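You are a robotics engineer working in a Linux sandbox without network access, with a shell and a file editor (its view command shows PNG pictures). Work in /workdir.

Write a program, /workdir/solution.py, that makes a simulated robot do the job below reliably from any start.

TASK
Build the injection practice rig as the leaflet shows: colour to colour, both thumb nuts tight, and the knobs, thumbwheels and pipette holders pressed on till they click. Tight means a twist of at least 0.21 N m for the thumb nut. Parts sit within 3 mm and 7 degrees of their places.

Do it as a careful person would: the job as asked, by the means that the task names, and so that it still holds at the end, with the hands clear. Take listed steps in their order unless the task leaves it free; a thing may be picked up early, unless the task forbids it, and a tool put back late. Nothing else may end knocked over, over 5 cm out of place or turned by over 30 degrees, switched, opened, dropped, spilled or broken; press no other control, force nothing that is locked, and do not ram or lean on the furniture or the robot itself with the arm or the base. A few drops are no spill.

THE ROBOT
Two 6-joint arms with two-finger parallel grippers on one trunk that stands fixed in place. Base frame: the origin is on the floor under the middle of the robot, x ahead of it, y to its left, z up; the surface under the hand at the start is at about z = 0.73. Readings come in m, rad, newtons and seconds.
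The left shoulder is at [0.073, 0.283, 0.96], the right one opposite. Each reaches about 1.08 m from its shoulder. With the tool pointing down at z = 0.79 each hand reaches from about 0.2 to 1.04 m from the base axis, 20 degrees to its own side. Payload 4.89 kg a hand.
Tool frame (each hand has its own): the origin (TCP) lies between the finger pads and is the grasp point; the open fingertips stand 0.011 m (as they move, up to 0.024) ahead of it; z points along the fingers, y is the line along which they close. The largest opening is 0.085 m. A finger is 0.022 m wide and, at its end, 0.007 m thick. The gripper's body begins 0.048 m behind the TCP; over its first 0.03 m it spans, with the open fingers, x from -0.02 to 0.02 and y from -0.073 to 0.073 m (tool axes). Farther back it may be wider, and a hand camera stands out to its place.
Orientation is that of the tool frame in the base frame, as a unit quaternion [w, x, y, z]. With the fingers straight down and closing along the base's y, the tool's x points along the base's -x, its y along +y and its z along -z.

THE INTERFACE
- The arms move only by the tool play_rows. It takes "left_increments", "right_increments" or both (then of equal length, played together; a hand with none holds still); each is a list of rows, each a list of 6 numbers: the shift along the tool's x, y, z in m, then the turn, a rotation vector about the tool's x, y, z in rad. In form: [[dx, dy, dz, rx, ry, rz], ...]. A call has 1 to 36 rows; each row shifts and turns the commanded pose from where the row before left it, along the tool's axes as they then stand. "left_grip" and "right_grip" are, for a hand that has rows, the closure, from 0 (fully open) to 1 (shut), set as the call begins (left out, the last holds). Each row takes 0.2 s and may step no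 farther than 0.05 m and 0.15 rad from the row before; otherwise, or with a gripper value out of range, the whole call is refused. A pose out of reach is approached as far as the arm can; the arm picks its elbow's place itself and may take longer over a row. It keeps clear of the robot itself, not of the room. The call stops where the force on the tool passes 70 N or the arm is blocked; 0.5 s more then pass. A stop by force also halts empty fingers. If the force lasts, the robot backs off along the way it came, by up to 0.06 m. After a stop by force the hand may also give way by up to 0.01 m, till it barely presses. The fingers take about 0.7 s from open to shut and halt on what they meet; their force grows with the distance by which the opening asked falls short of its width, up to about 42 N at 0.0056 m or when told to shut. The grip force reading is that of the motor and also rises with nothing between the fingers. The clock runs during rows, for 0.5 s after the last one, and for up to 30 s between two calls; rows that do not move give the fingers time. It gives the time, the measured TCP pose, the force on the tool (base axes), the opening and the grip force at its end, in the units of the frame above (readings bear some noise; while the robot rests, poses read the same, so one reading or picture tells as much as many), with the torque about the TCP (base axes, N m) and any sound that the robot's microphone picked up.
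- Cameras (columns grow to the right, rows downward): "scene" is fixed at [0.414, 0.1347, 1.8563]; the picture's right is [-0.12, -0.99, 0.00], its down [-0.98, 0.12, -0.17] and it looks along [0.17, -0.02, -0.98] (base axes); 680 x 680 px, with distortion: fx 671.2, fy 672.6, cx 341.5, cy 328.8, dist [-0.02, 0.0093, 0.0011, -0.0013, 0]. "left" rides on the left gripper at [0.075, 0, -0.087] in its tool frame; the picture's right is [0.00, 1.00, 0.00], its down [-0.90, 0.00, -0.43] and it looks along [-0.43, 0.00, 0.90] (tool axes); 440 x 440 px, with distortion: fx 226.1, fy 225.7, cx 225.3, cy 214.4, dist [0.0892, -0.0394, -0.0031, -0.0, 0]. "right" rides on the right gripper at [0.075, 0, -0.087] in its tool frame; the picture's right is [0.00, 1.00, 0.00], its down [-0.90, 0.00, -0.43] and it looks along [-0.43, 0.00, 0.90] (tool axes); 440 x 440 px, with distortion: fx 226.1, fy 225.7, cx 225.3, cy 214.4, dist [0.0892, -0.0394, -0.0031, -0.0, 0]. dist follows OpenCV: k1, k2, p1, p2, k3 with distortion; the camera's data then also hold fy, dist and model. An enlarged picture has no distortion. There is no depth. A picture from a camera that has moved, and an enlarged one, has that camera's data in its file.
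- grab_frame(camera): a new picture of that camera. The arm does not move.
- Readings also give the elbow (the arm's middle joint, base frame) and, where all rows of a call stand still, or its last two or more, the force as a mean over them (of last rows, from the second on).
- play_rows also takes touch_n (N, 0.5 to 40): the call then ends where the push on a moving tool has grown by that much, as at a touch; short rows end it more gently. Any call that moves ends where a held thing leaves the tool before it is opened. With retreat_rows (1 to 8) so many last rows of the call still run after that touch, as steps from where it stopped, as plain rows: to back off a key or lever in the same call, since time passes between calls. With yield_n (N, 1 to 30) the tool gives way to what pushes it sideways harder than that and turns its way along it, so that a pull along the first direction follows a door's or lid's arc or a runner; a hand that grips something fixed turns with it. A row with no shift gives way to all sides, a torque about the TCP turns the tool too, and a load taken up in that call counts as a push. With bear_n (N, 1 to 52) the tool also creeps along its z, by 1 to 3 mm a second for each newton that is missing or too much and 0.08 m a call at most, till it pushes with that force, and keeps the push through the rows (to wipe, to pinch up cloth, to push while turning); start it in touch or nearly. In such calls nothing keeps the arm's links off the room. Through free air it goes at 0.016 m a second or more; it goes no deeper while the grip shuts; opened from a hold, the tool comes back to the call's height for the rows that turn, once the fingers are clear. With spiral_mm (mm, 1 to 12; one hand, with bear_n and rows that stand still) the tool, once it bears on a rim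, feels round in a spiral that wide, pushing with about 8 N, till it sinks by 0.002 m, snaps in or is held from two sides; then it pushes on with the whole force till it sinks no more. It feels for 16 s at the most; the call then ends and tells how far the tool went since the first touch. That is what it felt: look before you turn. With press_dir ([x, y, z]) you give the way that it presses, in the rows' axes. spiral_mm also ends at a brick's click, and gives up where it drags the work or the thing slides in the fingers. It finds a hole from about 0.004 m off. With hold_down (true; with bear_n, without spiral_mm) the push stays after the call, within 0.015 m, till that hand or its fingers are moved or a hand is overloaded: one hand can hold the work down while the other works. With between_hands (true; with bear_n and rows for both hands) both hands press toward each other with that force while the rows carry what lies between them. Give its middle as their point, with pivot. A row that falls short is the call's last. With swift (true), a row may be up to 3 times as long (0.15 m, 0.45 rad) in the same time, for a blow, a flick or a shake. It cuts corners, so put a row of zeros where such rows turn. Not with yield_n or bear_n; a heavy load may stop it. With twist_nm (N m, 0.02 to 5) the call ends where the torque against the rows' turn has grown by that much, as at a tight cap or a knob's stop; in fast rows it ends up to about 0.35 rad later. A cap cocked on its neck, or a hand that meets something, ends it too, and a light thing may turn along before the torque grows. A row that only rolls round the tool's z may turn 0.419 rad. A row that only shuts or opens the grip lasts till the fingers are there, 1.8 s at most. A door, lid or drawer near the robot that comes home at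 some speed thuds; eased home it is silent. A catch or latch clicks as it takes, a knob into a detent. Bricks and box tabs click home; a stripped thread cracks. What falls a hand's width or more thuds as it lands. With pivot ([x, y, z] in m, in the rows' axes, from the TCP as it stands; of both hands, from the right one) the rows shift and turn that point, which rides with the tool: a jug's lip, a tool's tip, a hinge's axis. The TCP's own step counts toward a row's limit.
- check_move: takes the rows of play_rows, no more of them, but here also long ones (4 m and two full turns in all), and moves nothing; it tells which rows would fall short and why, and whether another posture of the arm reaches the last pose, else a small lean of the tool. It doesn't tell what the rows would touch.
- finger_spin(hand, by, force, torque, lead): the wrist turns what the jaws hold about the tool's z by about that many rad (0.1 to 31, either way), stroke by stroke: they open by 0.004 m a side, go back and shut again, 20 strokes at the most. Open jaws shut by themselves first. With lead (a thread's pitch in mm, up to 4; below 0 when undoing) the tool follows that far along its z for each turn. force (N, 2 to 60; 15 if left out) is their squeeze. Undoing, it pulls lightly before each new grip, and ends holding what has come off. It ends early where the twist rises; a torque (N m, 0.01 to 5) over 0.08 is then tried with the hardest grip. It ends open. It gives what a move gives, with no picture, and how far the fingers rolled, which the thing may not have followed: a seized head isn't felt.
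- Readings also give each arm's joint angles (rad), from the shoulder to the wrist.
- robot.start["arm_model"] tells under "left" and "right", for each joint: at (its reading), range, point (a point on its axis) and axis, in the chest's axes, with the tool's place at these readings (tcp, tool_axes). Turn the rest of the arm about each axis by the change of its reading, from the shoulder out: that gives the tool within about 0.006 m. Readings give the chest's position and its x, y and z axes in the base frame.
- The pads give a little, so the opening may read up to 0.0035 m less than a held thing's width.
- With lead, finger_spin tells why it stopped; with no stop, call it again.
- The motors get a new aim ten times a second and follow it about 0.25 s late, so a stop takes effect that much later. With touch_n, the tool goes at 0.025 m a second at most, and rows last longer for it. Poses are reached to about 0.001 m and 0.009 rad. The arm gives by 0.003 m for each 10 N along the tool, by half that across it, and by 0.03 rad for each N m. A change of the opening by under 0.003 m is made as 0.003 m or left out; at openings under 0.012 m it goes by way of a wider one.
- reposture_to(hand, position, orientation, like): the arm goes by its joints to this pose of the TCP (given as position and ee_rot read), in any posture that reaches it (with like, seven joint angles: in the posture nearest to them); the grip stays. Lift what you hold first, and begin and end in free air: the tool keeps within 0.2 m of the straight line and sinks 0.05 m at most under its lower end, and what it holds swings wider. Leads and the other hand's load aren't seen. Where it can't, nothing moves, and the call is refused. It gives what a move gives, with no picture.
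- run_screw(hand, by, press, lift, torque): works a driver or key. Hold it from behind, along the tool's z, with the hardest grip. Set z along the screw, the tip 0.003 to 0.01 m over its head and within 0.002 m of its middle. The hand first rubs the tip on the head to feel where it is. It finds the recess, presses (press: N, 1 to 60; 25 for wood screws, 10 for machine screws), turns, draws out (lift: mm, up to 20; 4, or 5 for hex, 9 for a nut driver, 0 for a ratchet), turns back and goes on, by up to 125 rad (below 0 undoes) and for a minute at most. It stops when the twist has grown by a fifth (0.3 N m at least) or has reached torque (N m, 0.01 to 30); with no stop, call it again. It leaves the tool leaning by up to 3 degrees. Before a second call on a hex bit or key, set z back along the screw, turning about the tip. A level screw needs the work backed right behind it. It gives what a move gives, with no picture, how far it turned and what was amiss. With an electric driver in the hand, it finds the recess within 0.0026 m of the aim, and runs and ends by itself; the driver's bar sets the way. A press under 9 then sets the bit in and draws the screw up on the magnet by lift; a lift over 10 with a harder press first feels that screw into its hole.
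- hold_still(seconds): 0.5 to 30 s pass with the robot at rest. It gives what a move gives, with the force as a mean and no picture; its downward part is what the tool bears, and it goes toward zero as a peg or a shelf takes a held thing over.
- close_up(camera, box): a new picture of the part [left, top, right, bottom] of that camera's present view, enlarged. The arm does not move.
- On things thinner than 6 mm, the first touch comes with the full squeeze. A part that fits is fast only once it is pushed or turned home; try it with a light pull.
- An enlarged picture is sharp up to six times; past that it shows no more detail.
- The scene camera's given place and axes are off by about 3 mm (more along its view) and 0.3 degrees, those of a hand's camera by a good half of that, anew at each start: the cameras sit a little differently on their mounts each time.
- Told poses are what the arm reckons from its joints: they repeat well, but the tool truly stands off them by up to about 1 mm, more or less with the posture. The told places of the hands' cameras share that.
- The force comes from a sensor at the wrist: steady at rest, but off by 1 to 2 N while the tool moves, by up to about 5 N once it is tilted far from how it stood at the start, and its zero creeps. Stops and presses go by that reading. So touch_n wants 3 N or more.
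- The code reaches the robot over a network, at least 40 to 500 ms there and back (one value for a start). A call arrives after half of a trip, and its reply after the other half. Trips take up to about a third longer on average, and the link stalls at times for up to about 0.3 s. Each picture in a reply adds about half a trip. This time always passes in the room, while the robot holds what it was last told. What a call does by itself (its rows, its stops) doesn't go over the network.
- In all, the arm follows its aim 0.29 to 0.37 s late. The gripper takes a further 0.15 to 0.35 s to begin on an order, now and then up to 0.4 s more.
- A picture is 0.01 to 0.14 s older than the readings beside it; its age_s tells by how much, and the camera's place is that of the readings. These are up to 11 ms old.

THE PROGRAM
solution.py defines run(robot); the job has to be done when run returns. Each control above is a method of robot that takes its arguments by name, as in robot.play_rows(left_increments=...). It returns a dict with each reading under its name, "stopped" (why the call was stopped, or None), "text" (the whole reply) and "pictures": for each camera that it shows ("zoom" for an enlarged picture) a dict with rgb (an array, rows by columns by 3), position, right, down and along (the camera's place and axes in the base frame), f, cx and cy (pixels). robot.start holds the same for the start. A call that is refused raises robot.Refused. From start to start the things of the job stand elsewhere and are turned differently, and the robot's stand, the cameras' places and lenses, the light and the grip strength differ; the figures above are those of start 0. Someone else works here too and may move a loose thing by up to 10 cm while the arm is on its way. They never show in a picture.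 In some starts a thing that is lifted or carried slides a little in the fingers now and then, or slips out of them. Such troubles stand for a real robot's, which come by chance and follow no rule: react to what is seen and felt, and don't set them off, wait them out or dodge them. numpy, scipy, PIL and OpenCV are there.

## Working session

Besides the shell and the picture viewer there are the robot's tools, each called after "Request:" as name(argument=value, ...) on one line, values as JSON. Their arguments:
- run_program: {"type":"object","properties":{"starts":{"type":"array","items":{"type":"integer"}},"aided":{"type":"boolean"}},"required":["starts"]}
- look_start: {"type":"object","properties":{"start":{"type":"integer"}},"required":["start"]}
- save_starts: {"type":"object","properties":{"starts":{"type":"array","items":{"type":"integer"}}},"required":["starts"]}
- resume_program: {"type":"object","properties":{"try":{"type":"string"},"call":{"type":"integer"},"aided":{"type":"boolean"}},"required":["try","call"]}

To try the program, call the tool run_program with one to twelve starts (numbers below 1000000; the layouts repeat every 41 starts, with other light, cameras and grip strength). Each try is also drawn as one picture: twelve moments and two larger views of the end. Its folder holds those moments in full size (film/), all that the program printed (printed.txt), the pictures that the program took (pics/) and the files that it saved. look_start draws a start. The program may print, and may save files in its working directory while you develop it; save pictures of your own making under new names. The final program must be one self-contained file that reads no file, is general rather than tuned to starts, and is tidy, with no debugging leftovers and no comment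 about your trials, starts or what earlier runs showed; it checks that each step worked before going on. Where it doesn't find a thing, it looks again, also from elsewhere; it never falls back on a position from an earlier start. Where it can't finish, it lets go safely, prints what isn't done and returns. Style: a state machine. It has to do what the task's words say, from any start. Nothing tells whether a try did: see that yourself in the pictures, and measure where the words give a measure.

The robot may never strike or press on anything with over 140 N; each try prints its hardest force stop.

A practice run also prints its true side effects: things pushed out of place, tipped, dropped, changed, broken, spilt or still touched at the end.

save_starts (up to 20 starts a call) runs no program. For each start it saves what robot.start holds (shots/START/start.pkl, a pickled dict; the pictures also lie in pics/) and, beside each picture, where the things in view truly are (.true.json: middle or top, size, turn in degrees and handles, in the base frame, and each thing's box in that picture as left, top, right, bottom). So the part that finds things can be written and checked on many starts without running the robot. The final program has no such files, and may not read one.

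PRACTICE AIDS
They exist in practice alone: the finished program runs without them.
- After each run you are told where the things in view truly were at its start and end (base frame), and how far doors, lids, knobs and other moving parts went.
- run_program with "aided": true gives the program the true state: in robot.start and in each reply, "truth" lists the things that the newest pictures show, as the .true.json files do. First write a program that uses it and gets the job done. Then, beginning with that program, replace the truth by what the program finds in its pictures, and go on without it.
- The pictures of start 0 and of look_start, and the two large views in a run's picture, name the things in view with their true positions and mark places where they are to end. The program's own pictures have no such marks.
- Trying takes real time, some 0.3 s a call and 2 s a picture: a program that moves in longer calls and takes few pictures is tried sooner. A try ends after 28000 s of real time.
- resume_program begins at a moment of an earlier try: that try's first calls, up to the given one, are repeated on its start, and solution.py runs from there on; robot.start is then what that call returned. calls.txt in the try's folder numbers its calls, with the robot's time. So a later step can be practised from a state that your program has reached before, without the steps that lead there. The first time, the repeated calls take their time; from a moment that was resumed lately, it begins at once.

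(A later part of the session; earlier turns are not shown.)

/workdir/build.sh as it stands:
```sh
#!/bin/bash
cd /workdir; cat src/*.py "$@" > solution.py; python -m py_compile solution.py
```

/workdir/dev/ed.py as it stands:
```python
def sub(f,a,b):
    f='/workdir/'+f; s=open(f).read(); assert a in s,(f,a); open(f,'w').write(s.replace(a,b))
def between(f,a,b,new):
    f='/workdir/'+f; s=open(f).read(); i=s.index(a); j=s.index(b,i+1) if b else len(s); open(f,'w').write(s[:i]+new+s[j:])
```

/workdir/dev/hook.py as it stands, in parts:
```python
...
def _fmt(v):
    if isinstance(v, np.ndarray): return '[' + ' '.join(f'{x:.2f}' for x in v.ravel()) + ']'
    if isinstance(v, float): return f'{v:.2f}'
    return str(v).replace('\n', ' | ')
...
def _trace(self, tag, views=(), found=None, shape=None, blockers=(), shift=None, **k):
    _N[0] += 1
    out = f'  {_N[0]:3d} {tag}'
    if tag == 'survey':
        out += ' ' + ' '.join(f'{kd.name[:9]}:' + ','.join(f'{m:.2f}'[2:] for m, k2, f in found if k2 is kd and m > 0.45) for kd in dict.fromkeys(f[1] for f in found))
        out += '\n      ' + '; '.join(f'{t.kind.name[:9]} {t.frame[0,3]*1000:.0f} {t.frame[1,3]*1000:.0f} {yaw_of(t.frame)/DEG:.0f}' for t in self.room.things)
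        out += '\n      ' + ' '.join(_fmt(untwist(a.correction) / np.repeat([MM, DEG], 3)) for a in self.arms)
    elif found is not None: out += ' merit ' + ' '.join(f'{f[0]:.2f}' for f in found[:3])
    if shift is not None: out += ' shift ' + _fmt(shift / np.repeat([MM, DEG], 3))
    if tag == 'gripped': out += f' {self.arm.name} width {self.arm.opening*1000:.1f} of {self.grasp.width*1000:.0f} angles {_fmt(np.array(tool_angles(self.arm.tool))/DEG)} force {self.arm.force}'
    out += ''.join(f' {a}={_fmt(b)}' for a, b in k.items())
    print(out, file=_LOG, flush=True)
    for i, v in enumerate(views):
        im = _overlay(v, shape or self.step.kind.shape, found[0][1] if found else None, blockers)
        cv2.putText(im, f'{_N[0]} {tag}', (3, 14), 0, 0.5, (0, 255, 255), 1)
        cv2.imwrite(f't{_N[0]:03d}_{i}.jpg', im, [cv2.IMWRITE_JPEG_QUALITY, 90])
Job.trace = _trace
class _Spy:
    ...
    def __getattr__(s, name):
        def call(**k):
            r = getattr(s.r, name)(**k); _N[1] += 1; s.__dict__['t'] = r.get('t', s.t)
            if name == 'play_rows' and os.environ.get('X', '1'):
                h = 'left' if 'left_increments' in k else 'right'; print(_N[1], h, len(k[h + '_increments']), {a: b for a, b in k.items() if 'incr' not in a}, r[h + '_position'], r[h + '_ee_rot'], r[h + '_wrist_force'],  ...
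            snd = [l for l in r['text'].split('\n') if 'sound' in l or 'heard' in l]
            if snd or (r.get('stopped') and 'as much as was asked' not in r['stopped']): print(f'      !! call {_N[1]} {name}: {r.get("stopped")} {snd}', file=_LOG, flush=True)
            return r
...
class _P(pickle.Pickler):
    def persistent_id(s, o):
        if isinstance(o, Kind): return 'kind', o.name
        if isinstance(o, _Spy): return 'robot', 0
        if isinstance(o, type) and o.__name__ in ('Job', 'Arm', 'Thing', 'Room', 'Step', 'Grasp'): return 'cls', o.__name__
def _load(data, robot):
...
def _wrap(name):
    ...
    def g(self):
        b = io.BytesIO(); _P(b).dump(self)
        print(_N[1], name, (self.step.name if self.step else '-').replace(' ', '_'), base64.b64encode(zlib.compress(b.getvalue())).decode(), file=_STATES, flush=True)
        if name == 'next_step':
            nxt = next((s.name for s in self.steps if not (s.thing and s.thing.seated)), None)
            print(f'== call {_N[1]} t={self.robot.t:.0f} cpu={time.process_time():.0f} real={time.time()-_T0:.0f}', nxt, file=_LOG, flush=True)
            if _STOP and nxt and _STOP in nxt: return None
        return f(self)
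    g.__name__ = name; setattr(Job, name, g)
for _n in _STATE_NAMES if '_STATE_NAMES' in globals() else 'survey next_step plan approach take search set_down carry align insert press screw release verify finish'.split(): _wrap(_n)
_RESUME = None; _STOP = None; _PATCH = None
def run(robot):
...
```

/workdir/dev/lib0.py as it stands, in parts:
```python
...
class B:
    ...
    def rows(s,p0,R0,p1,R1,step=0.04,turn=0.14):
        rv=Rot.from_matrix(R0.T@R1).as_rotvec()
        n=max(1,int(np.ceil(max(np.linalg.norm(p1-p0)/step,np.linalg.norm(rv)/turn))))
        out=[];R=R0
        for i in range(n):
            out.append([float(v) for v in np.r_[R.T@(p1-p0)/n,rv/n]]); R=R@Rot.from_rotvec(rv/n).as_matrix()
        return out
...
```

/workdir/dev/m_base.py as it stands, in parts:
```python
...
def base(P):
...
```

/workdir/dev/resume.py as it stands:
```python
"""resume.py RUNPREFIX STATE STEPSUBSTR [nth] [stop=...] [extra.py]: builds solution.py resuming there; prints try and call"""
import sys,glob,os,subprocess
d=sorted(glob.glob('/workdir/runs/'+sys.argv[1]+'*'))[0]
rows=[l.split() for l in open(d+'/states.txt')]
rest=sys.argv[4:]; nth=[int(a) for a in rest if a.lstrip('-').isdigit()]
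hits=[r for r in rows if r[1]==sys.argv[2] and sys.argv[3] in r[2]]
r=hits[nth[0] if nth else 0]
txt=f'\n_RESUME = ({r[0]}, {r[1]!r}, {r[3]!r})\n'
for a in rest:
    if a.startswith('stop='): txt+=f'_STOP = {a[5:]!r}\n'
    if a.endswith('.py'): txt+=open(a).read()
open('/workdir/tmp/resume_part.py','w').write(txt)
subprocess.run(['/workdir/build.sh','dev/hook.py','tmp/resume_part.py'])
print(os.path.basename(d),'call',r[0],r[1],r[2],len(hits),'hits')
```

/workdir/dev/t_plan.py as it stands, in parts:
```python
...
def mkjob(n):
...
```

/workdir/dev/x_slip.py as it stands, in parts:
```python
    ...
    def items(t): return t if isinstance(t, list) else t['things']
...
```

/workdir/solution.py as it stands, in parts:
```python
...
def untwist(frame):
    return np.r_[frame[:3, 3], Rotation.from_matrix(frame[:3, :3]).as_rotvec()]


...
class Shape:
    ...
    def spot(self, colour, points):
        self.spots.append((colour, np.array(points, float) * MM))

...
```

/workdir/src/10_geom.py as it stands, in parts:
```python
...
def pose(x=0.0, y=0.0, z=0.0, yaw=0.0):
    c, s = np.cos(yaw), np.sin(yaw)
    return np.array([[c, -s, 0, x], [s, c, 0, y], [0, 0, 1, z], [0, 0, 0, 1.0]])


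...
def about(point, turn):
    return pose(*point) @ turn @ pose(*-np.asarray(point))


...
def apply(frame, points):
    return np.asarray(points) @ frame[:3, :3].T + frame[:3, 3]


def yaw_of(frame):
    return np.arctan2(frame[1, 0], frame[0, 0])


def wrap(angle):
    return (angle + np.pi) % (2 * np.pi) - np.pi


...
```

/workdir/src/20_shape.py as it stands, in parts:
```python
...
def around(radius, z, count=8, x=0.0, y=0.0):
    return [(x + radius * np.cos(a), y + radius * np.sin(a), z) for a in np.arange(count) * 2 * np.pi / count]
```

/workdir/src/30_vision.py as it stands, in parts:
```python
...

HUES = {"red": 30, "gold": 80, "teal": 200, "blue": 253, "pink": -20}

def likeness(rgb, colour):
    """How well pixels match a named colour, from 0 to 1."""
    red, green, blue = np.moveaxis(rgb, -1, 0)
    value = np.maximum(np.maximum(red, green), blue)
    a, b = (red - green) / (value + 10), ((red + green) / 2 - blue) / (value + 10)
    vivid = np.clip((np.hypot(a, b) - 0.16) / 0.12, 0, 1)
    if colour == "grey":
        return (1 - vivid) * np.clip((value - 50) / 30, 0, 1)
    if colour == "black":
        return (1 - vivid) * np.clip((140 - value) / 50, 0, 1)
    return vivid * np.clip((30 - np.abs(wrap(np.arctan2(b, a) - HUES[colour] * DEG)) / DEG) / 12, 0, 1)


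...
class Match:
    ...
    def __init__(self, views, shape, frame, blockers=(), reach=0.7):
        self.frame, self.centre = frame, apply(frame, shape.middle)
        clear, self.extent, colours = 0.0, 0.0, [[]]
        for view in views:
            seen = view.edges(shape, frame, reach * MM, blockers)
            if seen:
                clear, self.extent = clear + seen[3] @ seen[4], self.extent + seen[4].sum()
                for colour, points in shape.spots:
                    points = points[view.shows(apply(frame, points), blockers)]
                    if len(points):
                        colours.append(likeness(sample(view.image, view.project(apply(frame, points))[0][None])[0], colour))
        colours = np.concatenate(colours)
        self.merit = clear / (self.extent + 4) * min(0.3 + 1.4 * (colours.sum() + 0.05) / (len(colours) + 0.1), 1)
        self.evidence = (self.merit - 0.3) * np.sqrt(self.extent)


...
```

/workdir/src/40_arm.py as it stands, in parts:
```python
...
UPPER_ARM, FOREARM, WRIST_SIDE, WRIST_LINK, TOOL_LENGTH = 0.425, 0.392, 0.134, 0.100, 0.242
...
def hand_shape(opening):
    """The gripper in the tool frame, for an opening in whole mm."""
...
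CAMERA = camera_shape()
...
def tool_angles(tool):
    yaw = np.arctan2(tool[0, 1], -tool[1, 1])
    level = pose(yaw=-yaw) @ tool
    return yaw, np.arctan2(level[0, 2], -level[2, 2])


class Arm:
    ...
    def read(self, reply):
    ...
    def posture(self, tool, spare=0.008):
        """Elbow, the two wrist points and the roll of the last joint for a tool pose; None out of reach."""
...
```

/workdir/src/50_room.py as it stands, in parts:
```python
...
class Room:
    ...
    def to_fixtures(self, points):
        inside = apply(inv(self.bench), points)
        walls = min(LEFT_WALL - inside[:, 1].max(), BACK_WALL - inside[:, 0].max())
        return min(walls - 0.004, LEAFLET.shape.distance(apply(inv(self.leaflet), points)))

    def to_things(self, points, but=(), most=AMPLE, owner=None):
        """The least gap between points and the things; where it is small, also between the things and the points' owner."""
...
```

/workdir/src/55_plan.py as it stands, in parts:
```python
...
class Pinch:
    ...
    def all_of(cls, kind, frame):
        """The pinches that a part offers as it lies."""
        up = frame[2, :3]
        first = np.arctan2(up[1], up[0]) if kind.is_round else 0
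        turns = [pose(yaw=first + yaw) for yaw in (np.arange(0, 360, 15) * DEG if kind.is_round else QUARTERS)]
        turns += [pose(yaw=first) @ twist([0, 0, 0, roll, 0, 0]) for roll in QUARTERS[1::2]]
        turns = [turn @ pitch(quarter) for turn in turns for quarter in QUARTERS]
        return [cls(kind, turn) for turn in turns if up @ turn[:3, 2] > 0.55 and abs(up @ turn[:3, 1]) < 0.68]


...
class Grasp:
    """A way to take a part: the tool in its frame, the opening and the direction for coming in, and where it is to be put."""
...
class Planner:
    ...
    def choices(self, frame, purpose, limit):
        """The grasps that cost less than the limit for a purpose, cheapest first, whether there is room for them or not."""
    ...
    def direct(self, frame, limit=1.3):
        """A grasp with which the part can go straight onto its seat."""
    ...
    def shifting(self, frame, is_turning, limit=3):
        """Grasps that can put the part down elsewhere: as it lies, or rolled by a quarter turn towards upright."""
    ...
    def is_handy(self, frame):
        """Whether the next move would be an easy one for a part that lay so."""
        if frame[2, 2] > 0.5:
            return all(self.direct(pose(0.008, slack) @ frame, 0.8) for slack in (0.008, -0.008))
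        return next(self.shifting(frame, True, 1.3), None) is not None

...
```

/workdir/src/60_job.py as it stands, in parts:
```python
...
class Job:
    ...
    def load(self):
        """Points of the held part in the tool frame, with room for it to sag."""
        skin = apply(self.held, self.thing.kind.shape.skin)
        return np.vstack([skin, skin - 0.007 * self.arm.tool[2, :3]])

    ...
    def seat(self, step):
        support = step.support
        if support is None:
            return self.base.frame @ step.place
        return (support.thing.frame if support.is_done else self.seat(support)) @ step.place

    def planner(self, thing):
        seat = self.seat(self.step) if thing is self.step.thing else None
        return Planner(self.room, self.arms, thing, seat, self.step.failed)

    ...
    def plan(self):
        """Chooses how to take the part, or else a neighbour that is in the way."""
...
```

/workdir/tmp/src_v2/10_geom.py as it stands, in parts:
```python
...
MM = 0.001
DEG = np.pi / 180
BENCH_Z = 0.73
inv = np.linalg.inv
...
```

```bash
cd /workdir && tail -n +7 tmp/o2.txt; cat > tmp/q.py <<'E'
import sys; __name__='x'
exec(open('/workdir/dev/t_plan.py').read())
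for n,i in ((8,6),(5,8)):
    job=mkjob(n)
    for s in job.steps[:i]: s.thing.frame=job.seat(s); s.thing.seated=True; s.thing.lost=False
    s=job.step=job.steps[i]; job.thing=s.thing
    for k in range(2):
        job.plan(); s.thing.frame=job.grasp.spot; print(apply(inv(job.room.bench),s.thing.frame[:3,3]).round(3),yaw_of(s.thing.frame)/DEG)
        p=job.planner(s.thing); print(p.direct(s.thing.frame),p.direct(pose(0.008,0.008)@s.thing.frame).arm.name)
job=mkjob(12); t=job.steps[0].thing; room=job.room; print(apply(inv(room.leaflet),t.frame[:3,3]),apply(inv(room.bench),t.frame[:3,3]),t.frame[:3,3])
p=job.planner(t); rows=[]
for c,*ch in p.choices(t.frame,lambda *a:0,3):
    g=Grasp(*ch); T=t.frame@g.tool; a=g.arm; po=a.posture(T)
    if po is None: continue
    joints=np.array([*po[:3],T[:3,3]-TOOL_LENGTH*T[:3,2]]); links=np.linspace(joints[:-1],joints[1:],4).reshape(-1,3)
    pts=apply(T,np.vstack([hand_shape(round(g.opening/MM)).skin,CAMERA.skin]))
    c=[room.to_fixtures(links)-0.06,links[:,2].min()-BENCH_Z-0.08,room.to_fixtures(pts),room.to_things(pts,[t]),room.to_things(links,[t],0.1)-0.07]
    rows.append((min(c),np.round(np.array(tool_angles(T))/DEG),np.round(np.array(c)*1000),g.opening))
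for r in sorted(rows,key=lambda r:-r[0])[:4]: print(r[1:])
E
python tmp/q.py
```

```text
[0.14 0.61 0.  ] 44.0
<x.Grasp object at 0x7f40571be720> leftTraceback (most recent call last):
  File "/workdir/tmp/q.py", line 8, in <module>
    job.plan(); s.thing.frame=job.grasp.spot; print(apply(inv(job.room.bench),s.thing.frame[:3,3]).round(3),yaw_of(s.thing.frame)/DEG)
                                                                              ~~~~~~~~~~~~~^^^^^^
TypeError: 'NoneType' object is not subscriptable
```

```bash
cd /workdir && python - <<'E'
exec(open('dev/ed.py').read())
sub('src/55_plan.py','''all(self.direct(pose(0.008, slack) @ frame, 0.8) for slack in (0.008, -0.008))''','''all(self.direct(pose(0.008, 0.008 * slack) @ about(frame[:3, 3], pose(yaw=0.1 * slack)) @ frame, 0.8) for slack in (1, -1))''')
sub('tmp/q.py','((8,6),(5,8))','()')
E
python tmp/q.py; export OMP_NUM_THREADS=1; (timeout 100 python dev/t_plan.py 5 8 20 21 22 23 24 25 > tmp/o1.txt 2>&1 &); timeout -s INT 60 python dev/t_plan.py 19 2>&1 | grep -v '\^\|~~' | head -20; sleep 10; cat tmp/o1.txt
```

```text
[ 0.08417861  0.27078476 -0.00269158] [ 0.61274008  0.63579718 -0.00077169] [1.08  0.294 0.73 ]
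(array([175., -40.]), array([ 6., 69., -0., 19., 30.]), np.float64(0.07200000000000001))
(array([175., -40.]), array([ 6., 69., -0., 19., 30.]), np.float64(0.065))
(array([175., -30.]), array([  6., 108.,  -1.,  30.,  30.]), np.float64(0.07200000000000001))
(array([175., -30.]), array([  6., 108.,  -1.,  30.,  30.]), np.float64(0.065))
Traceback (most recent call last):
  File "/workdir/dev/t_plan.py", line 36, in <module>
    out.append('-' if s.thing.lost else chain(job,s)+(f'({time.time()-t1:.0f}s)' if time.time()-t1>4 else ''))
  File "/workdir/dev/t_plan.py", line 23, in chain
    job.step=s; job.thing=s.thing; st=job.plan(); g=job.grasp
  File "/workdir/src/60_job.py", line 234, in plan
    self.grasp = planner.direct(thing.frame) or planner.relay()
  File "/workdir/src/55_plan.py", line 205, in relay
    grasp.spot = self.free_spot(grasp, is_turning)
  File "/workdir/src/55_plan.py", line 198, in free_spot
    return next(filter(self.is_handy, itertools.islice(spots, 0, 120, 3)), None)
  File "/workdir/src/55_plan.py", line 178, in is_handy
    return all(self.direct(pose(0.008, 0.008 * slack) @ about(frame[:3, 3], pose(yaw=0.1 * slack)) @ frame, 0.8) for slack in (1, -1))
  File "/workdir/src/55_plan.py", line 178, in <genexpr>
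    return all(self.direct(pose(0.008, 0.008 * slack) @ about(frame[:3, 3], pose(yaw=0.1 * slack)) @ frame, 0.8) for slack in (1, -1))
  File "/workdir/src/55_plan.py", line 149, in direct
    return next(self.grasps(frame, purpose, sequel, limit), None)
  File "/workdir/src/55_plan.py", line 126, in grasps
    found = self.way_in(grasp, frame)
  File "/workdir/src/55_plan.py", line 82, in way_in
5 R R L L L L L L R>R>R>R>R>R>LOOP(14s) R L5>L - L - L4 L4 L5 L L30>L - 19s
8 L L L L L15>L L L10>L10>L10>L10>L10>L10>LOOP L L L L25>L - L5 - L4 L4 L L L15 - 6s
20 L L L L L15>L L L35>L L L10>L R L - L5 - L4 L4 L L L20 - 6s
21 L L15(13s) L15>L L L L L L L L L15>L - L15 - L4 L4 L L L - 17s
22 L5 L L L L10>L L L L L L L15>L - L5 - L4 L4 L20 L L10 - 5s
23 L20>L L L L L10>L L L L L L L - L20 - L4 L4 L L L - 6s
24 L15 L L15>L R L L L L L L L - L45>L - L4 L4 L25 L L10 - 8s
```

```bash
cd /workdir && sed 's/np.arange(0, 360, 15) \* DEG if kind.is_round else QUARTERS/np.arange(0, 360, 3) * DEG if kind.is_round else QUARTERS/' src/55_plan.py > tmp/p55.py && sed -i 's#^job=mkjob(12)#exec(open("/workdir/tmp/p55.py").read()); job=mkjob(12)#; s/lambda \*a:0,3)/lambda p,t,s,k:9*abs(s)*100,0.8)/; s/\[:4\]: print/[:40:4]: print/' tmp/q.py && python tmp/q.py; cat > tmp/q2.py <<'E'
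import sys; __name__='x'
exec(open('/workdir/dev/t_plan.py').read())
for n,i in ((8,6),):
    job=mkjob(n); job.arms=job.arms[::-1]
    for s in job.steps[:i]: s.thing.frame=job.seat(s); s.thing.seated=True; s.thing.lost=False
    s=job.step=job.steps[i]; job.thing=s.thing
    for k in range(2):
        print(job.plan().__name__); s.thing.frame=job.grasp.spot; print(apply(inv(job.room.bench),s.thing.frame[:3,3]).round(3),s.thing.frame.round(3))
        p=job.planner(s.thing); print(p.direct(s.thing.frame),p.direct(pose(0.008,0.008)@s.thing.frame))
job=mkjob(19); print(job.base.frame.round(2),job.base.kind.name, (inv(job.room.leaflet)@job.base.frame).round(2))
E
python tmp/q2.py
```

```text
[ 0.08417861  0.27078476 -0.00269158] [ 0.61274008  0.63579718 -0.00077169] [1.08  0.294 0.73 ]
(array([19., 40.]), array([64., 71., -1., 30., 15.]), np.float64(0.07200000000000001))
(array([172., -35.]), array([-1., 89., -1., 30., 30.]), np.float64(0.07200000000000001))
(array([-158.,  -40.]), array([71., 72., -1., 20., 12.]), np.float64(0.07200000000000001))
(array([172., -30.]), array([ -0., 108.,  -1.,  30.,  30.]), np.float64(0.065))
(array([-164.,  -35.]), array([51., 91., -1., 30., 30.]), np.float64(0.07200000000000001))
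(array([16., 40.]), array([57., 71., -2., 30., 18.]), np.float64(0.07200000000000001))
(array([13., 40.]), array([50., 70., -2., 30., 22.]), np.float64(0.07200000000000001))
(array([-173.,  -35.]), array([32., 89., -2., 30., 30.]), np.float64(0.065))
(array([-176.,  -40.]), array([28., 69., -2., 19., 30.]), np.float64(0.07200000000000001))
(array([175., -35.]), array([ 6., 89., -2., 30., 30.]), np.float64(0.065))
approach
[0.11 0.61 0.  ] [[ 0.719 -0.695 -0.     0.396]
 [ 0.695  0.719 -0.     0.458]
 [ 0.     0.     1.     0.73 ]
 [ 0.     0.     0.     1.   ]]
None <x.Grasp object at 0x7f27a63774a0>
approach
[0.11 0.61 0.  ] [[ 0.719 -0.695 -0.     0.396]
 [ 0.695  0.719 -0.     0.458]
 [ 0.     0.     1.     0.73 ]
 [ 0.     0.     0.     1.   ]]
None <x.Grasp object at 0x7f27a6377da0>
[[ 0.98  0.17  0.    0.49]
 [-0.17  0.98  0.    0.25]
 [ 0.    0.    1.    0.73]
 [ 0.    0.    0.    1.  ]] base [[ 0.98  0.21  0.   -0.33]
 [-0.21  0.98  0.    0.07]
 [-0.   -0.    1.   -0.  ]
 [ 0.    0.    0.    1.  ]]
```

```bash
cd /workdir && python - <<'E'
exec(open('dev/ed.py').read())
between('src/55_plan.py','''            return all(self.direct(pose(0.008''','''        return next(self.shifting(frame, True''','''            slacks = (pose(0.008, 0, 0, 0.1), pose(-0.004, 0.007), pose(-0.004, -0.007, 0, -0.1))
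            return all(self.direct(about(frame[:3, 3], slack) @ frame, 0.8) for slack in slacks)
''')
f='dev/hook.py'
sub(f,"""','.join(f'{m:.2f}'[2:] for m, k2, f in found if k2 is kd and m > 0.45)""","""','.join([f'{m.merit:.2f}'[2:] for m, k2 in found if k2 is kd and m.merit > 0.45][:5])""")
between(f,"        out += '\\n      ' + '; '.join","    if shift is not None","""        out += '\\n      ' + ' '.join(_fmt(untwist(inv(self.room.things[1].frame) @ t.frame) / np.repeat([MM, DEG], 3)) for t in self.room.things[2:4])
    elif found is not None: out += ' merit ' + ' '.join(f'{f.merit:.2f}/{f.extent:.0f}' for f in found[:1])
    if tag in ('examine', 'search') and found:
        alt = next((q for q in found if q.frame[:3, 2] @ found[0].frame[:3, 2] < 0.9), None)
        out += f' ev {found[0].evidence:.1f} alt {alt.evidence if alt else 0:.1f} at {_fmt((found[0].centre - BENCH_Z * UP) * 100)}'
    if 'lie' in k: k['lie'] = k['lie'][2, :3]
    if tag == 'plan':
        g = self.grasp
        out += ' none' if g is None else f' {self.thing.kind.name} {g.arm.name} w{g.width*1000:.0f} o{g.opening*1000:.0f} ang {np.round(np.array(tool_angles(self.thing.frame @ g.tool))/DEG)} tcp {np.round(g.tool[:3,3]*1000)}' + ('' if g.spot is None else f' RELAY up {np.round(g.spot[2,:3],1)}')
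""")
sub(f,"""f' {self.arm.name} width {self.arm.opening*1000:.1f} of {self.grasp.width*1000:.0f} angles {_fmt(np.array(tool_angles(self.arm.tool))/DEG)} force {self.arm.force}'""","""f' {self.arm.opening*1000:.1f}'""")
sub(f,'shape or self.step.kind.shape, found[0][1] if','shape or self.thing.kind.shape, found[0].frame if')
sub(f,"'Step', 'Grasp')","'Step', 'Grasp', 'Pinch')")
sub(f,"insert press screw release verify finish'","insert press screw release verify regroup inspect give_up finish'")
sub(f,"""            print(f'== call {_N[1]} t={self.robot.t:.0f} cpu={time.process_time():.0f} real={time.time()-_T0:.0f}', nxt, file=_LOG, flush=True)""","""            if nxt != _N[-1]: _N.append(nxt); print(f'== call {_N[1]} t={self.robot.t:.0f} cpu={time.process_time():.0f} real={time.time()-_T0:.0f}', nxt, file=_LOG, flush=True)""")
sub(f,"""'as much as was asked' not in r['stopped']): print(f'      !! call {_N[1]} {name}: {r.get("stopped")} {snd}'""","""'as much as was asked' not in r['stopped'] and 'it sank and' not in r['stopped']): print(f'      !! call {_N[1]}: {str(r.get("stopped")).split("; the comm")[0]} {snd}'""")
sub(f,"f'{x:.2f}' for x in v.ravel()","(f'{x:.2f}' if abs(v).max() < 1.01 and len(v) == 3 else f'{x:.1f}') for x in v.ravel()")
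sub(f,"            if _STOP and nxt and _STOP in nxt: return None\n","            if _STOP and nxt and _STOP in nxt: return None\n        if time.time() - _T0 > _LIMIT or os.path.exists('/workdir/tmp/halt'): print('TIME', file=_LOG); return None\n")
sub(f,"_RESUME = None;","_LIMIT = 5400; _RESUME = None;")
E
echo "_LIMIT=1500" > tmp/lim.py; ./build.sh dev/hook.py tmp/lim.py; python -m pyflakes solution.py 2>&1 | head
```

```text
python3.13: No module named pyflakes
```

Request:
run_program(starts=[3], aided=true)

```text
start 3: the program ran to its end; ended at 715 s after 360 calls; force stops 0; side effects: none; picture: runs/018_start3/film.png
truly, at the start (base frame, m): injection rig base middle [0.748, 0.143, 0.776], turned -91.0 degrees; riser block middle [0.724, 0.38, 0.737], turned -168.0 degrees; teal coarse drive middle [1.055, 0.401, 0.745], turned 66.0 degrees; fine drive middle [0.823, 0.362, 0.739], turned 69.0 degrees; gold holder arm middle [0.582, 0.305, 0.74], turned -52.0 degrees; teal injector barrel middle [0.859, 0.443, 0.757], turned 53.0 degrees; riser block middle [0.622, 0.104, 0.737], turned -102.0 degrees; red coarse drive middle [0.686, -0.088, 0.745], turned -12.0 degrees; fine drive middle [0.879, -0.159, 0.739], turned -85.0 degrees; gold holder arm middle [0.72, -0.197, 0.74], turned -85.0 degrees; red injector barrel middle [0.759, -0.05, 0.757], turned 74.0 degrees; round stage insert middle [0.763, 0.488, 0.737], turned -30.0 degrees; practice dish middle [0.807, -0.112, 0.736], turned -58.0 degrees; thumb nut middle [0.608, 0.173, 0.738], turned -174.0 degrees; blue drive knob middle [0.671, 0.523, 0.739], turned -157.0 degrees; black injector thumbwheel middle [0.842, 0.516, 0.738], turned 167.0 degrees
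truly, at the end (base frame, m): injection rig base middle [0.748, 0.143, 0.776], turned -91.0 degrees; riser block middle [0.724, 0.38, 0.737], turned -168.0 degrees; teal coarse drive middle [1.055, 0.401, 0.745], turned 66.0 degrees; fine drive middle [0.823, 0.362, 0.739], turned 69.0 degrees; gold holder arm middle [0.582, 0.305, 0.74], turned -52.0 degrees; teal injector barrel middle [0.859, 0.443, 0.757], turned 53.0 degrees; riser block middle [0.622, 0.104, 0.737], turned -102.0 degrees; red coarse drive middle [0.686, -0.088, 0.745], turned -12.0 degrees; fine drive middle [0.879, -0.159, 0.739], turned -85.0 degrees; gold holder arm middle [0.72, -0.197, 0.74], turned -85.0 degrees; red injector barrel middle [0.759, -0.05, 0.757], turned 74.0 degrees; round stage insert middle [0.778, 0.143, 0.756], turned -108.0 degrees; practice dish middle [0.807, -0.112, 0.736], turned -58.0 degrees; thumb nut middle [0.608, 0.173, 0.738], turned -174.0 degrees; blue drive knob middle [0.671, 0.523, 0.739], turned -157.0 degrees; black injector thumbwheel middle [0.842, 0.516, 0.738], turned 167.0 degrees
Not done: dish, riser on the teal side, riser on the red side, teal coarse drive on the teal side, red coarse drive on the red side, fine drive on the teal side, fine drive on the red side, gold arm on the teal side, gold arm on the red side, thumb nut on the teal side, thumb nut on the red side, knob on the teal side, knob on the red side, teal pipette holder on the teal side, red pipette holder on the red side, teal barrel on the teal side, red barrel on the red side, thumbwheel on the teal side, thumbwheel on the red side
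```

```bash
cd /workdir && cut -c1-400 runs/018_start3/trace.txt | head -24; cat tmp/sh.py; python tmp/sh.py 018_start3 10-13 4
```

```text
    1 survey stage ins:91 dish:53,49 riser:90,83,81,78,82 teal coar:97,60,49 red coars:93,54,47 fine driv:82,79,89,81,46 gold arm:92,92,46 thumb nut:84,76,53,55 knob:86,91 teal barr:64 red barre:80 thumbwhee:92,90
      [94.9 1.2 59.5 9.8 0.2 -179.1] [-95.5 0.7 58.6 0.2 4.3 0.2] missing=[]
== call 38 t=42 cpu=14 real=72 stage insert
    2 plan stage insert left w58 o72 ang [-89. -15.] tcp [ 0. -9. 27.]
    3 approach merit 0.04/190
    4 search merit 0.92/394 ev 12.2 alt 9.1 at [70.1 43.5 0.8]
    5 examine merit 0.88/496 ev 13.0 alt 10.3 at [70.1 43.5 0.8] lie=[0.01 0.00 1.00]
    6 plan stage insert left w58 o72 ang [-118.   -5.] tcp [ 0. -0. 26.]
    7 approach merit 0.87/188
    8 gripped 58.0 left=0.09
    9 in hand merit 0.81/184 shift [-0.2 0.4 0.3 0.2 -0.0 -0.0]
   10 base merit 0.90/404 shift [-0.8 0.3 0.6 -0.0 0.0 0.2]
   11 lowered shift [-0.1 0.3 -0.1 -0.1 -0.1 0.3] shorts=[0.1]
   12 verify merit 0.88/153 shift [0.1 0.0 0.3 -0.2 0.0 -0.0]
== call 67 t=114 cpu=23 real=179 dish
   13 plan dish left w38 o52 ang [-166.   -5.] tcp [-0. -0. 28.]
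   14 approach merit 0.28/140
   15 search merit 0.39/435 ev 1.9 alt -0.9 at [80.7 -11.1 0.6]
   16 search merit 0.37/427 ev 1.5 alt -0.9 at [80.7 -11.0 0.6]
   17 search merit 0.29/141 ev -0.1 alt -0.3 at [80.6 -11.0 0.8]
   18 search merit 0.71/218 ev 6.1 alt -0.8 at [77.7 14.3 3.1]
   19 search merit 0.19/83 ev -1.0 alt -1.1 at [80.9 14.5 4.6]
   20 search merit 0.19/262 ev -1.7 alt -1.9 at [73.5 -42.8 1.0]
   21 search merit 0.20/66 ev -0.8 alt -1.1 at [79.9 -25.8 2.5]
import sys,glob,cv2,numpy as np
d=glob.glob('/workdir/runs/'+sys.argv[1]+'*')[0] if not sys.argv[1].startswith('/') else sys.argv[1]
fs=[]
for a in sys.argv[2:]:
    lo,hi=(a.split('-')+[a])[:2]
    for i in range(int(lo),int(hi)+1): fs+=sorted(glob.glob(f'{d}/t{i:03d}_*.jpg'))
ims=[cv2.imread(f) for f in fs][:16]; c=min(4,len(ims))
while len(ims)%c: ims.append(ims[0]*0)
cv2.imwrite('/workdir/tmp/a.png',np.vstack([np.hstack(ims[i:i+c]) for i in range(0,len(ims),c)]))
```

View /workdir/tmp/a.png

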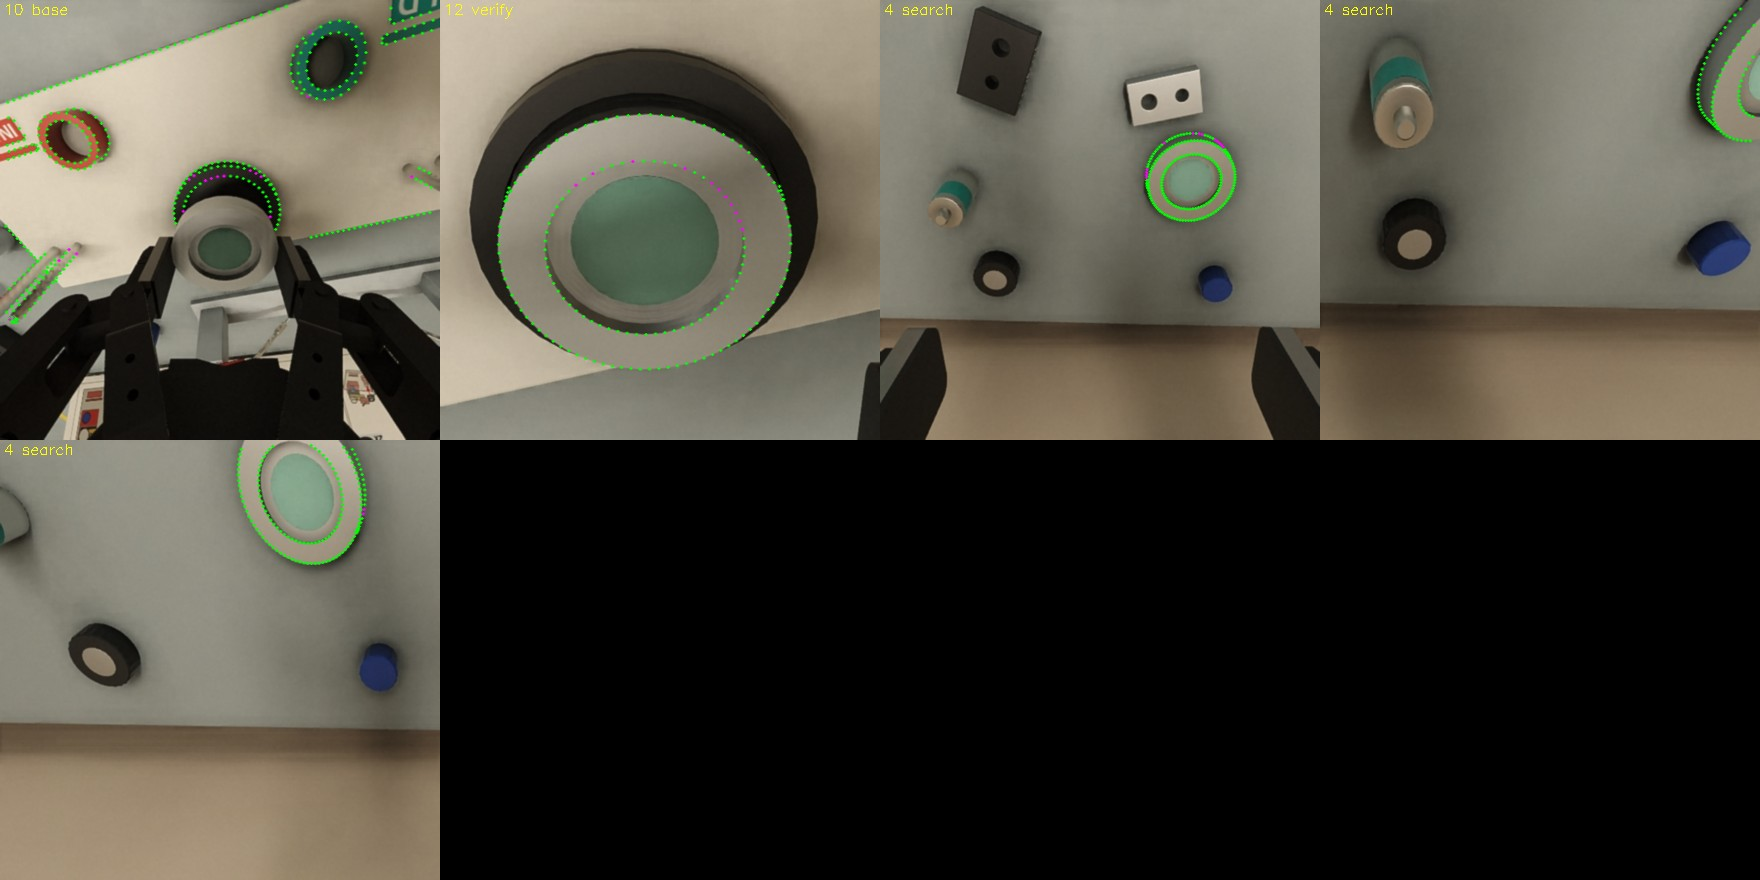

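```bash
cd /workdir && python tmp/sh.py 018_start3 14-15; ls runs/018_start3/pics | head -60 | tr '\n' ' '; cat runs/018_start3/pics/$(ls runs/018_start3/pics | grep json | sed -n 10p) | head -c 600; cat dev/colstat.py
```

```text
000_left.json 000_left.png 000_right.json 000_right.png 000_scene.json 000_scene.png 001_zoom.json 001_zoom.png 002_zoom.json 002_zoom.png 003_zoom.json 003_zoom.png 007_zoom.json 007_zoom.png 008_zoom.json 008_zoom.png 009_zoom.json 009_zoom.png 010_zoom.json 010_zoom.png 012_zoom.json 012_zoom.png 013_zoom.json 013_zoom.png 014_zoom.json 014_zoom.png 015_zoom.json 015_zoom.png 019_zoom.json 019_zoom.png 020_zoom.json 020_zoom.png 021_zoom.json 021_zoom.png 022_zoom.json 022_zoom.png 025_zoom.json 025_zoom.png 026_zoom.json 026_zoom.png 027_zoom.json 027_zoom.png 028_zoom.json 028_zoom.png 031_zoom.json 031_zoom.png 033_zoom.json 033_zoom.png 036_zoom.json 036_zoom.png 040_zoom.json 040_zoom.png 042_zoom.json 042_zoom.png 045_zoom.json 045_zoom.png 049_zoom.json 049_zoom.png 052_zoom.json 052_zoom.png {"position": [0.5215, -0.0844, 1.1472], "right": [-0.0002, 1.0, 0.0003], "down": [0.903, 0.0, 0.4296], "along": [0.4296, 0.0004, -0.903], "f": 637.1, "cx": 37.9, "cy": 277.8, "age_s": 0.032}import pickle,glob,numpy as np,cv2,collections
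S=collections.defaultdict(list); meds=[]
off={'riser':[(0,8,14),(0,-8,14)],'fine':[(0,12,18),(0,-12,18)],'teal coarse':[(0,0,22),(-15,0,22)],'red coarse':[(0,0,22),(-15,0,22)],'gold':[(10,7,12),(-10,-7,12)],'thumb nut':[(0,0,16),(7,0,16)],'blue':[(0,0,18)],'black':[(12.5,0,16),(-12.5,0,16)],'round':[(25,0,14),(-25,0,14)],'injection':[(60,0,15),(-60,0,15),(0,-40,15)]}
for f in sorted(glob.glob('runs/007_*/log.pkl')):
    d=pickle.load(open(f,'rb'))
    for l in d['log']:
        if l['tag']!='survey': continue
        p=l['pic']; R=np.stack([p['right'],p['down'],p['along']],1); im=cv2.blur(p['rgb'],(3,3)); med=np.median(im.reshape(-1,3),0); meds.append(med)
        for t in d['start']['truth']:
            for k,o in list(off.items())+[('green',[(0,0,11)]),('bench',[(0,90,0),(100,-90,0)]),('ring',[(0,30,17)])]:
                if t['name'].startswith({'green':'round','bench':'injection','ring':'injection'}.get(k,k)):
                    a=np.radians(t['yaw']); 
                    for x,y,z in o:
                        P=np.array([t['centre'][0]+(x*np.cos(a)-y*np.sin(a))/1e3,t['centre'][1]+(x*np.sin(a)+y*np.cos(a))/1e3,0.73+z/1e3]); c=(P-p['position'])@R
                        u,v=c[:2]/c[2]*p['f']+(p['cx'],p['cy'])
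                        if 5<u<434 and 5<v<434: S[k].append(im[int(v),int(u)].astype(float))
can=np.full((900,1500,3),40,np.uint8)
for k,v in S.items():
    v=np.array(v); ch=np.c_[v[:,0]-v[:,1],(v[:,0]+v[:,1])/2-v[:,2]]/(v.max(1)[:,None]+10)
    print(k,len(v),'lum',np.percentile(v.mean(1),[2,10,50,90,98]).round(),'rg',np.percentile(ch[:,0],[2,10,50,90,98]).round(2),'yb',np.percentile(ch[:,1],[2,10,50,90,98]).round(2))
    for c,q in zip(ch,v):
        cv2.circle(can,(int(450+c[0]*480),int(450-c[1]*480)),3,q[::-1].tolist(),-1)
cv2.imwrite('tmp/a.png',can[:,:900]); print(np.percentile(np.array(meds),[2,10,50,90,98],axis=0))
```

View /workdir/tmp/a.png

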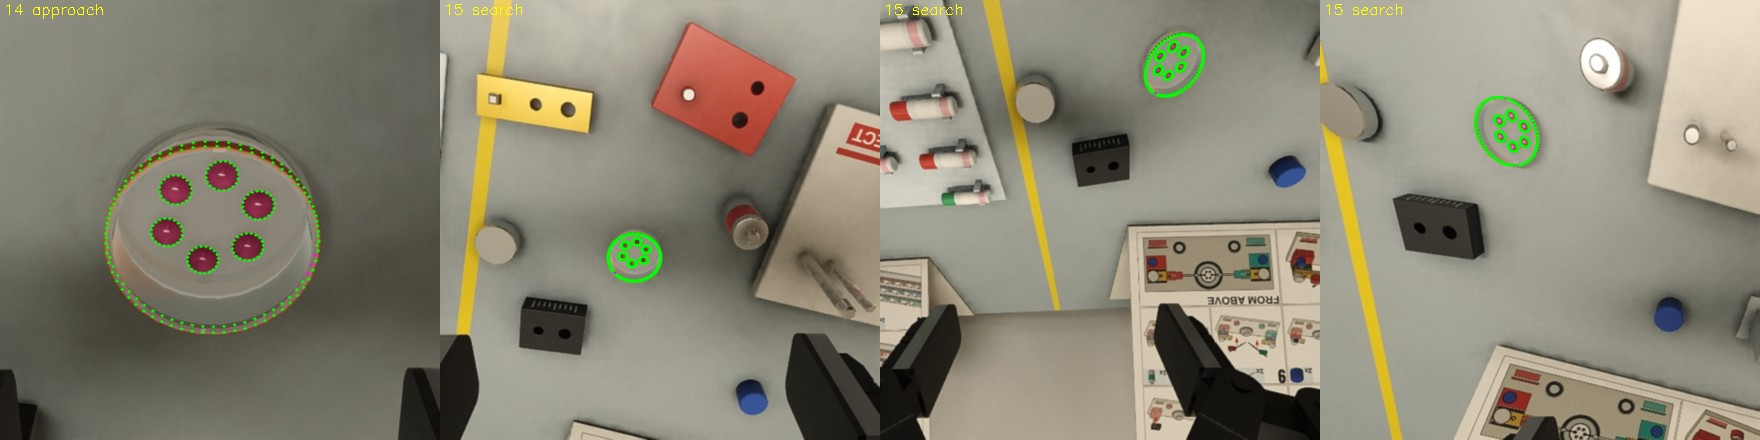

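```bash
cd /workdir && cat > tmp/q.py <<'E'
exec(open('/workdir/dev/core.py').read())
off={'practice':around(9,3,24),'teal coarse':[(0,0,22),(-15,0,22)],'red coarse':[(0,0,22),(-15,0,22)],'gold':[(10,7,12),(-10,-7,12)],'blue':[(0,0,18)],'thumb nut':[(0,0,16),(7,0,16)],'riser':[(0,8,14),(0,-8,14)],'fine':[(0,12,18),(0,-12,18)]}
S=collections.defaultdict(list); M=[]
for f in sorted(glob.glob('runs/007_*/log.pkl')):
    d=pickle.load(open(f,'rb')); L=[l for l in d['log'] if l['tag']=='survey']
    for half in (L[:len(L)//2],L[len(L)//2:]):
      px=np.vstack([l['pic']['rgb'][::8,::8].reshape(-1,3) for l in half]).astype(float); px=px[px.mean(1)>50]
      g=np.median(px/px.mean(1,keepdims=True),0); M.append(g)
      for l in half:
        p=l['pic']; R=np.stack([p['right'],p['down'],p['along']],1); im=cv2.blur(p['rgb'],(3,3)).astype(float)
        for t in d['start']['truth']:
            for k,o in off.items():
                if t['name'].startswith(k):
                    P=apply(pose(*t['centre'][:2],.73,t['yaw']*DEG),np.array(o)*MM); c=(P-p['position'])@R; uv=(c[:,:2]/c[:,2:]*p['f']+(p['cx'],p['cy'])).astype(int)
                    if uv.min()>5 and uv.max()<434:
                        q=im[uv[:,1],uv[:,0]]; q=q[np.argmax(q[:,0]-q[:,1])] if k=='practice' else q[0]
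                        if k!='practice' or q[0]-q[1]>40: S[k].append((q,q/g))
print(np.percentile(M,[0,25,50,75,100],axis=0).round(2))
for k,v in S.items():
    for i in (0,1):
        q=np.array(v)[:,i]; a,b=(q[:,0]-q[:,1])/(q.max(1)+10),((q[:,0]+q[:,1])/2-q[:,2])/(q.max(1)+10); h=np.arctan2(b,a); m=np.median(h%(2*np.pi) if k[:4] in('teal','blue') else h)
        print(k[:8],i,np.percentile(wrap(h-m)/DEG+m/DEG,[3,15,50,85,97]).round(),np.percentile(np.hypot(a,b),[3,50,97]).round(2))
im=cv2.imread('runs/018_start3/t014_0.jpg')[:,:,::-1].astype(float); print(im[182,222],np.median(im.reshape(-1,3),0))
E
python tmp/q.py
```

```text
[[0.9  1.01 0.94]
 [0.97 1.01 0.96]
 [0.99 1.01 0.99]
 [1.02 1.02 1.02]
 [1.04 1.03 1.07]]
riser 0 [-27.  53.  66. 202. 230.] [0.   0.05 0.13]
riser 1 [-117. -102.   35.   48.   57.] [0.01 0.05 0.12]
fine 0 [-69.  41.  68. 207. 236.] [0.02 0.05 0.15]
fine 1 [-121.  -46.   39.   68.  142.] [0.   0.04 0.1 ]
gold 0 [69. 71. 74. 79. 87.] [0.28 0.61 0.68]
gold 1 [66. 70. 71. 75. 84.] [0.31 0.62 0.68]
blue 0 [252. 253. 254. 255. 256.] [0.49 0.52 0.6 ]
blue 1 [253. 254. 255. 256. 258.] [0.48 0.54 0.57]
red coar 0 [28. 28. 31. 32. 33.] [0.39 0.63 0.73]
red coar 1 [27. 29. 30. 31. 31.] [0.37 0.63 0.72]
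teal coa 0 [198. 199. 203. 206. 208.] [0.57 0.67 0.77]
teal coa 1 [202. 203. 204. 205. 208.] [0.54 0.67 0.74]
thumb nu 0 [ 48.  63.  67. 102. 171.] [0.01 0.11 0.19]
thumb nu 1 [27. 47. 56. 61. 66.] [0.03 0.13 0.18]
practice 0 [-4. -1.  3.  6.  8.] [0.43 0.49 0.57]
practice 1 [-0.  1.  2.  5.  6.] [0.44 0.5  0.6 ]
[146.  52.  88.] [108. 108.  94.]
```

```bash
cd /workdir && python - <<'E'
exec(open('dev/ed.py').read())
f='src/30_vision.py'
sub(f,'"gold": 80, "teal": 200, "blue": 253, "pink": -20','"gold": 76, "teal": 203, "blue": 254, "pink": 0')
sub(f,'(np.hypot(a, b) - 0.16) / 0.12','(np.hypot(a, b) - 0.18) / 0.11')
sub(f,'(colours.sum() + 0.05) / (len(colours) + 0.1)','(colours.sum() + 0.03) / (len(colours) + 0.1)')
E
python dev/resume.py 018_start3 plan dish tmp/lim.py; sed -n 66,69p runs/018_start3/calls.txt | cut -c1-150
```

```text
018_start3 call 67 plan dish 1 hits
66 114.3 s play_rows
67 114.4 s close_up
68 118.8 s play_rows
69 118.9 s close_up
```

Request:
resume_program(try="018_start3", call=67, aided=true)

```text
start 3: the program ran to its end; ended at 955 s after 497 calls; force stops 0; side effects: icsi nut1 is still touched; picture: runs/019_start3/film.png
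truly, at the start (base frame, m): injection rig base middle [0.748, 0.143, 0.776], turned -91.0 degrees; riser block middle [0.724, 0.38, 0.737], turned -168.0 degrees; teal coarse drive middle [1.055, 0.401, 0.745], turned 66.0 degrees; fine drive middle [0.823, 0.362, 0.739], turned 69.0 degrees; gold holder arm middle [0.582, 0.305, 0.74], turned -52.0 degrees; teal injector barrel middle [0.859, 0.443, 0.757], turned 53.0 degrees; riser block middle [0.622, 0.104, 0.737], turned -102.0 degrees; red coarse drive middle [0.686, -0.088, 0.745], turned -12.0 degrees; fine drive middle [0.879, -0.159, 0.739], turned -85.0 degrees; gold holder arm middle [0.72, -0.197, 0.74], turned -85.0 degrees; red injector barrel middle [0.759, -0.05, 0.757], turned 74.0 degrees; round stage insert middle [0.763, 0.488, 0.737], turned -30.0 degrees; practice dish middle [0.807, -0.112, 0.736], turned -58.0 degrees; thumb nut middle [0.608, 0.173, 0.738], turned -174.0 degrees; blue drive knob middle [0.671, 0.523, 0.739], turned -157.0 degrees; black injector thumbwheel middle [0.842, 0.516, 0.738], turned 167.0 degrees
truly, at the end (base frame, m): injection rig base middle [0.748, 0.144, 0.776], turned -91.0 degrees; riser block middle [0.781, 0.273, 0.753], turned -91.0 degrees; teal coarse drive middle [0.763, 0.275, 0.775], turned -91.0 degrees; fine drive middle [0.78, 0.273, 0.791], turned -91.0 degrees; gold holder arm middle [0.78, 0.263, 0.81], turned -91.0 degrees; teal injector barrel middle [0.859, 0.443, 0.757], turned 53.0 degrees; riser block middle [0.775, 0.013, 0.753], turned 89.0 degrees; red coarse drive middle [0.759, 0.012, 0.775], turned -91.0 degrees; fine drive middle [0.775, 0.013, 0.791], turned 89.0 degrees; gold holder arm middle [0.776, 0.024, 0.81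], turned 89.0 degrees; red injector barrel middle [0.759, -0.05, 0.757], turned 74.0 degrees; round stage insert middle [0.778, 0.143, 0.756], turned -108.0 degrees; practice dish middle [0.779, 0.143, 0.765], turned -81.0 degrees; thumb nut middle [0.78, 0.283, 0.82], turned 170.0 degrees; blue drive knob middle [0.671, 0.523, 0.739], turned -157.0 degrees; black injector thumbwheel middle [0.842, 0.516, 0.738], turned 167.0 degrees
```

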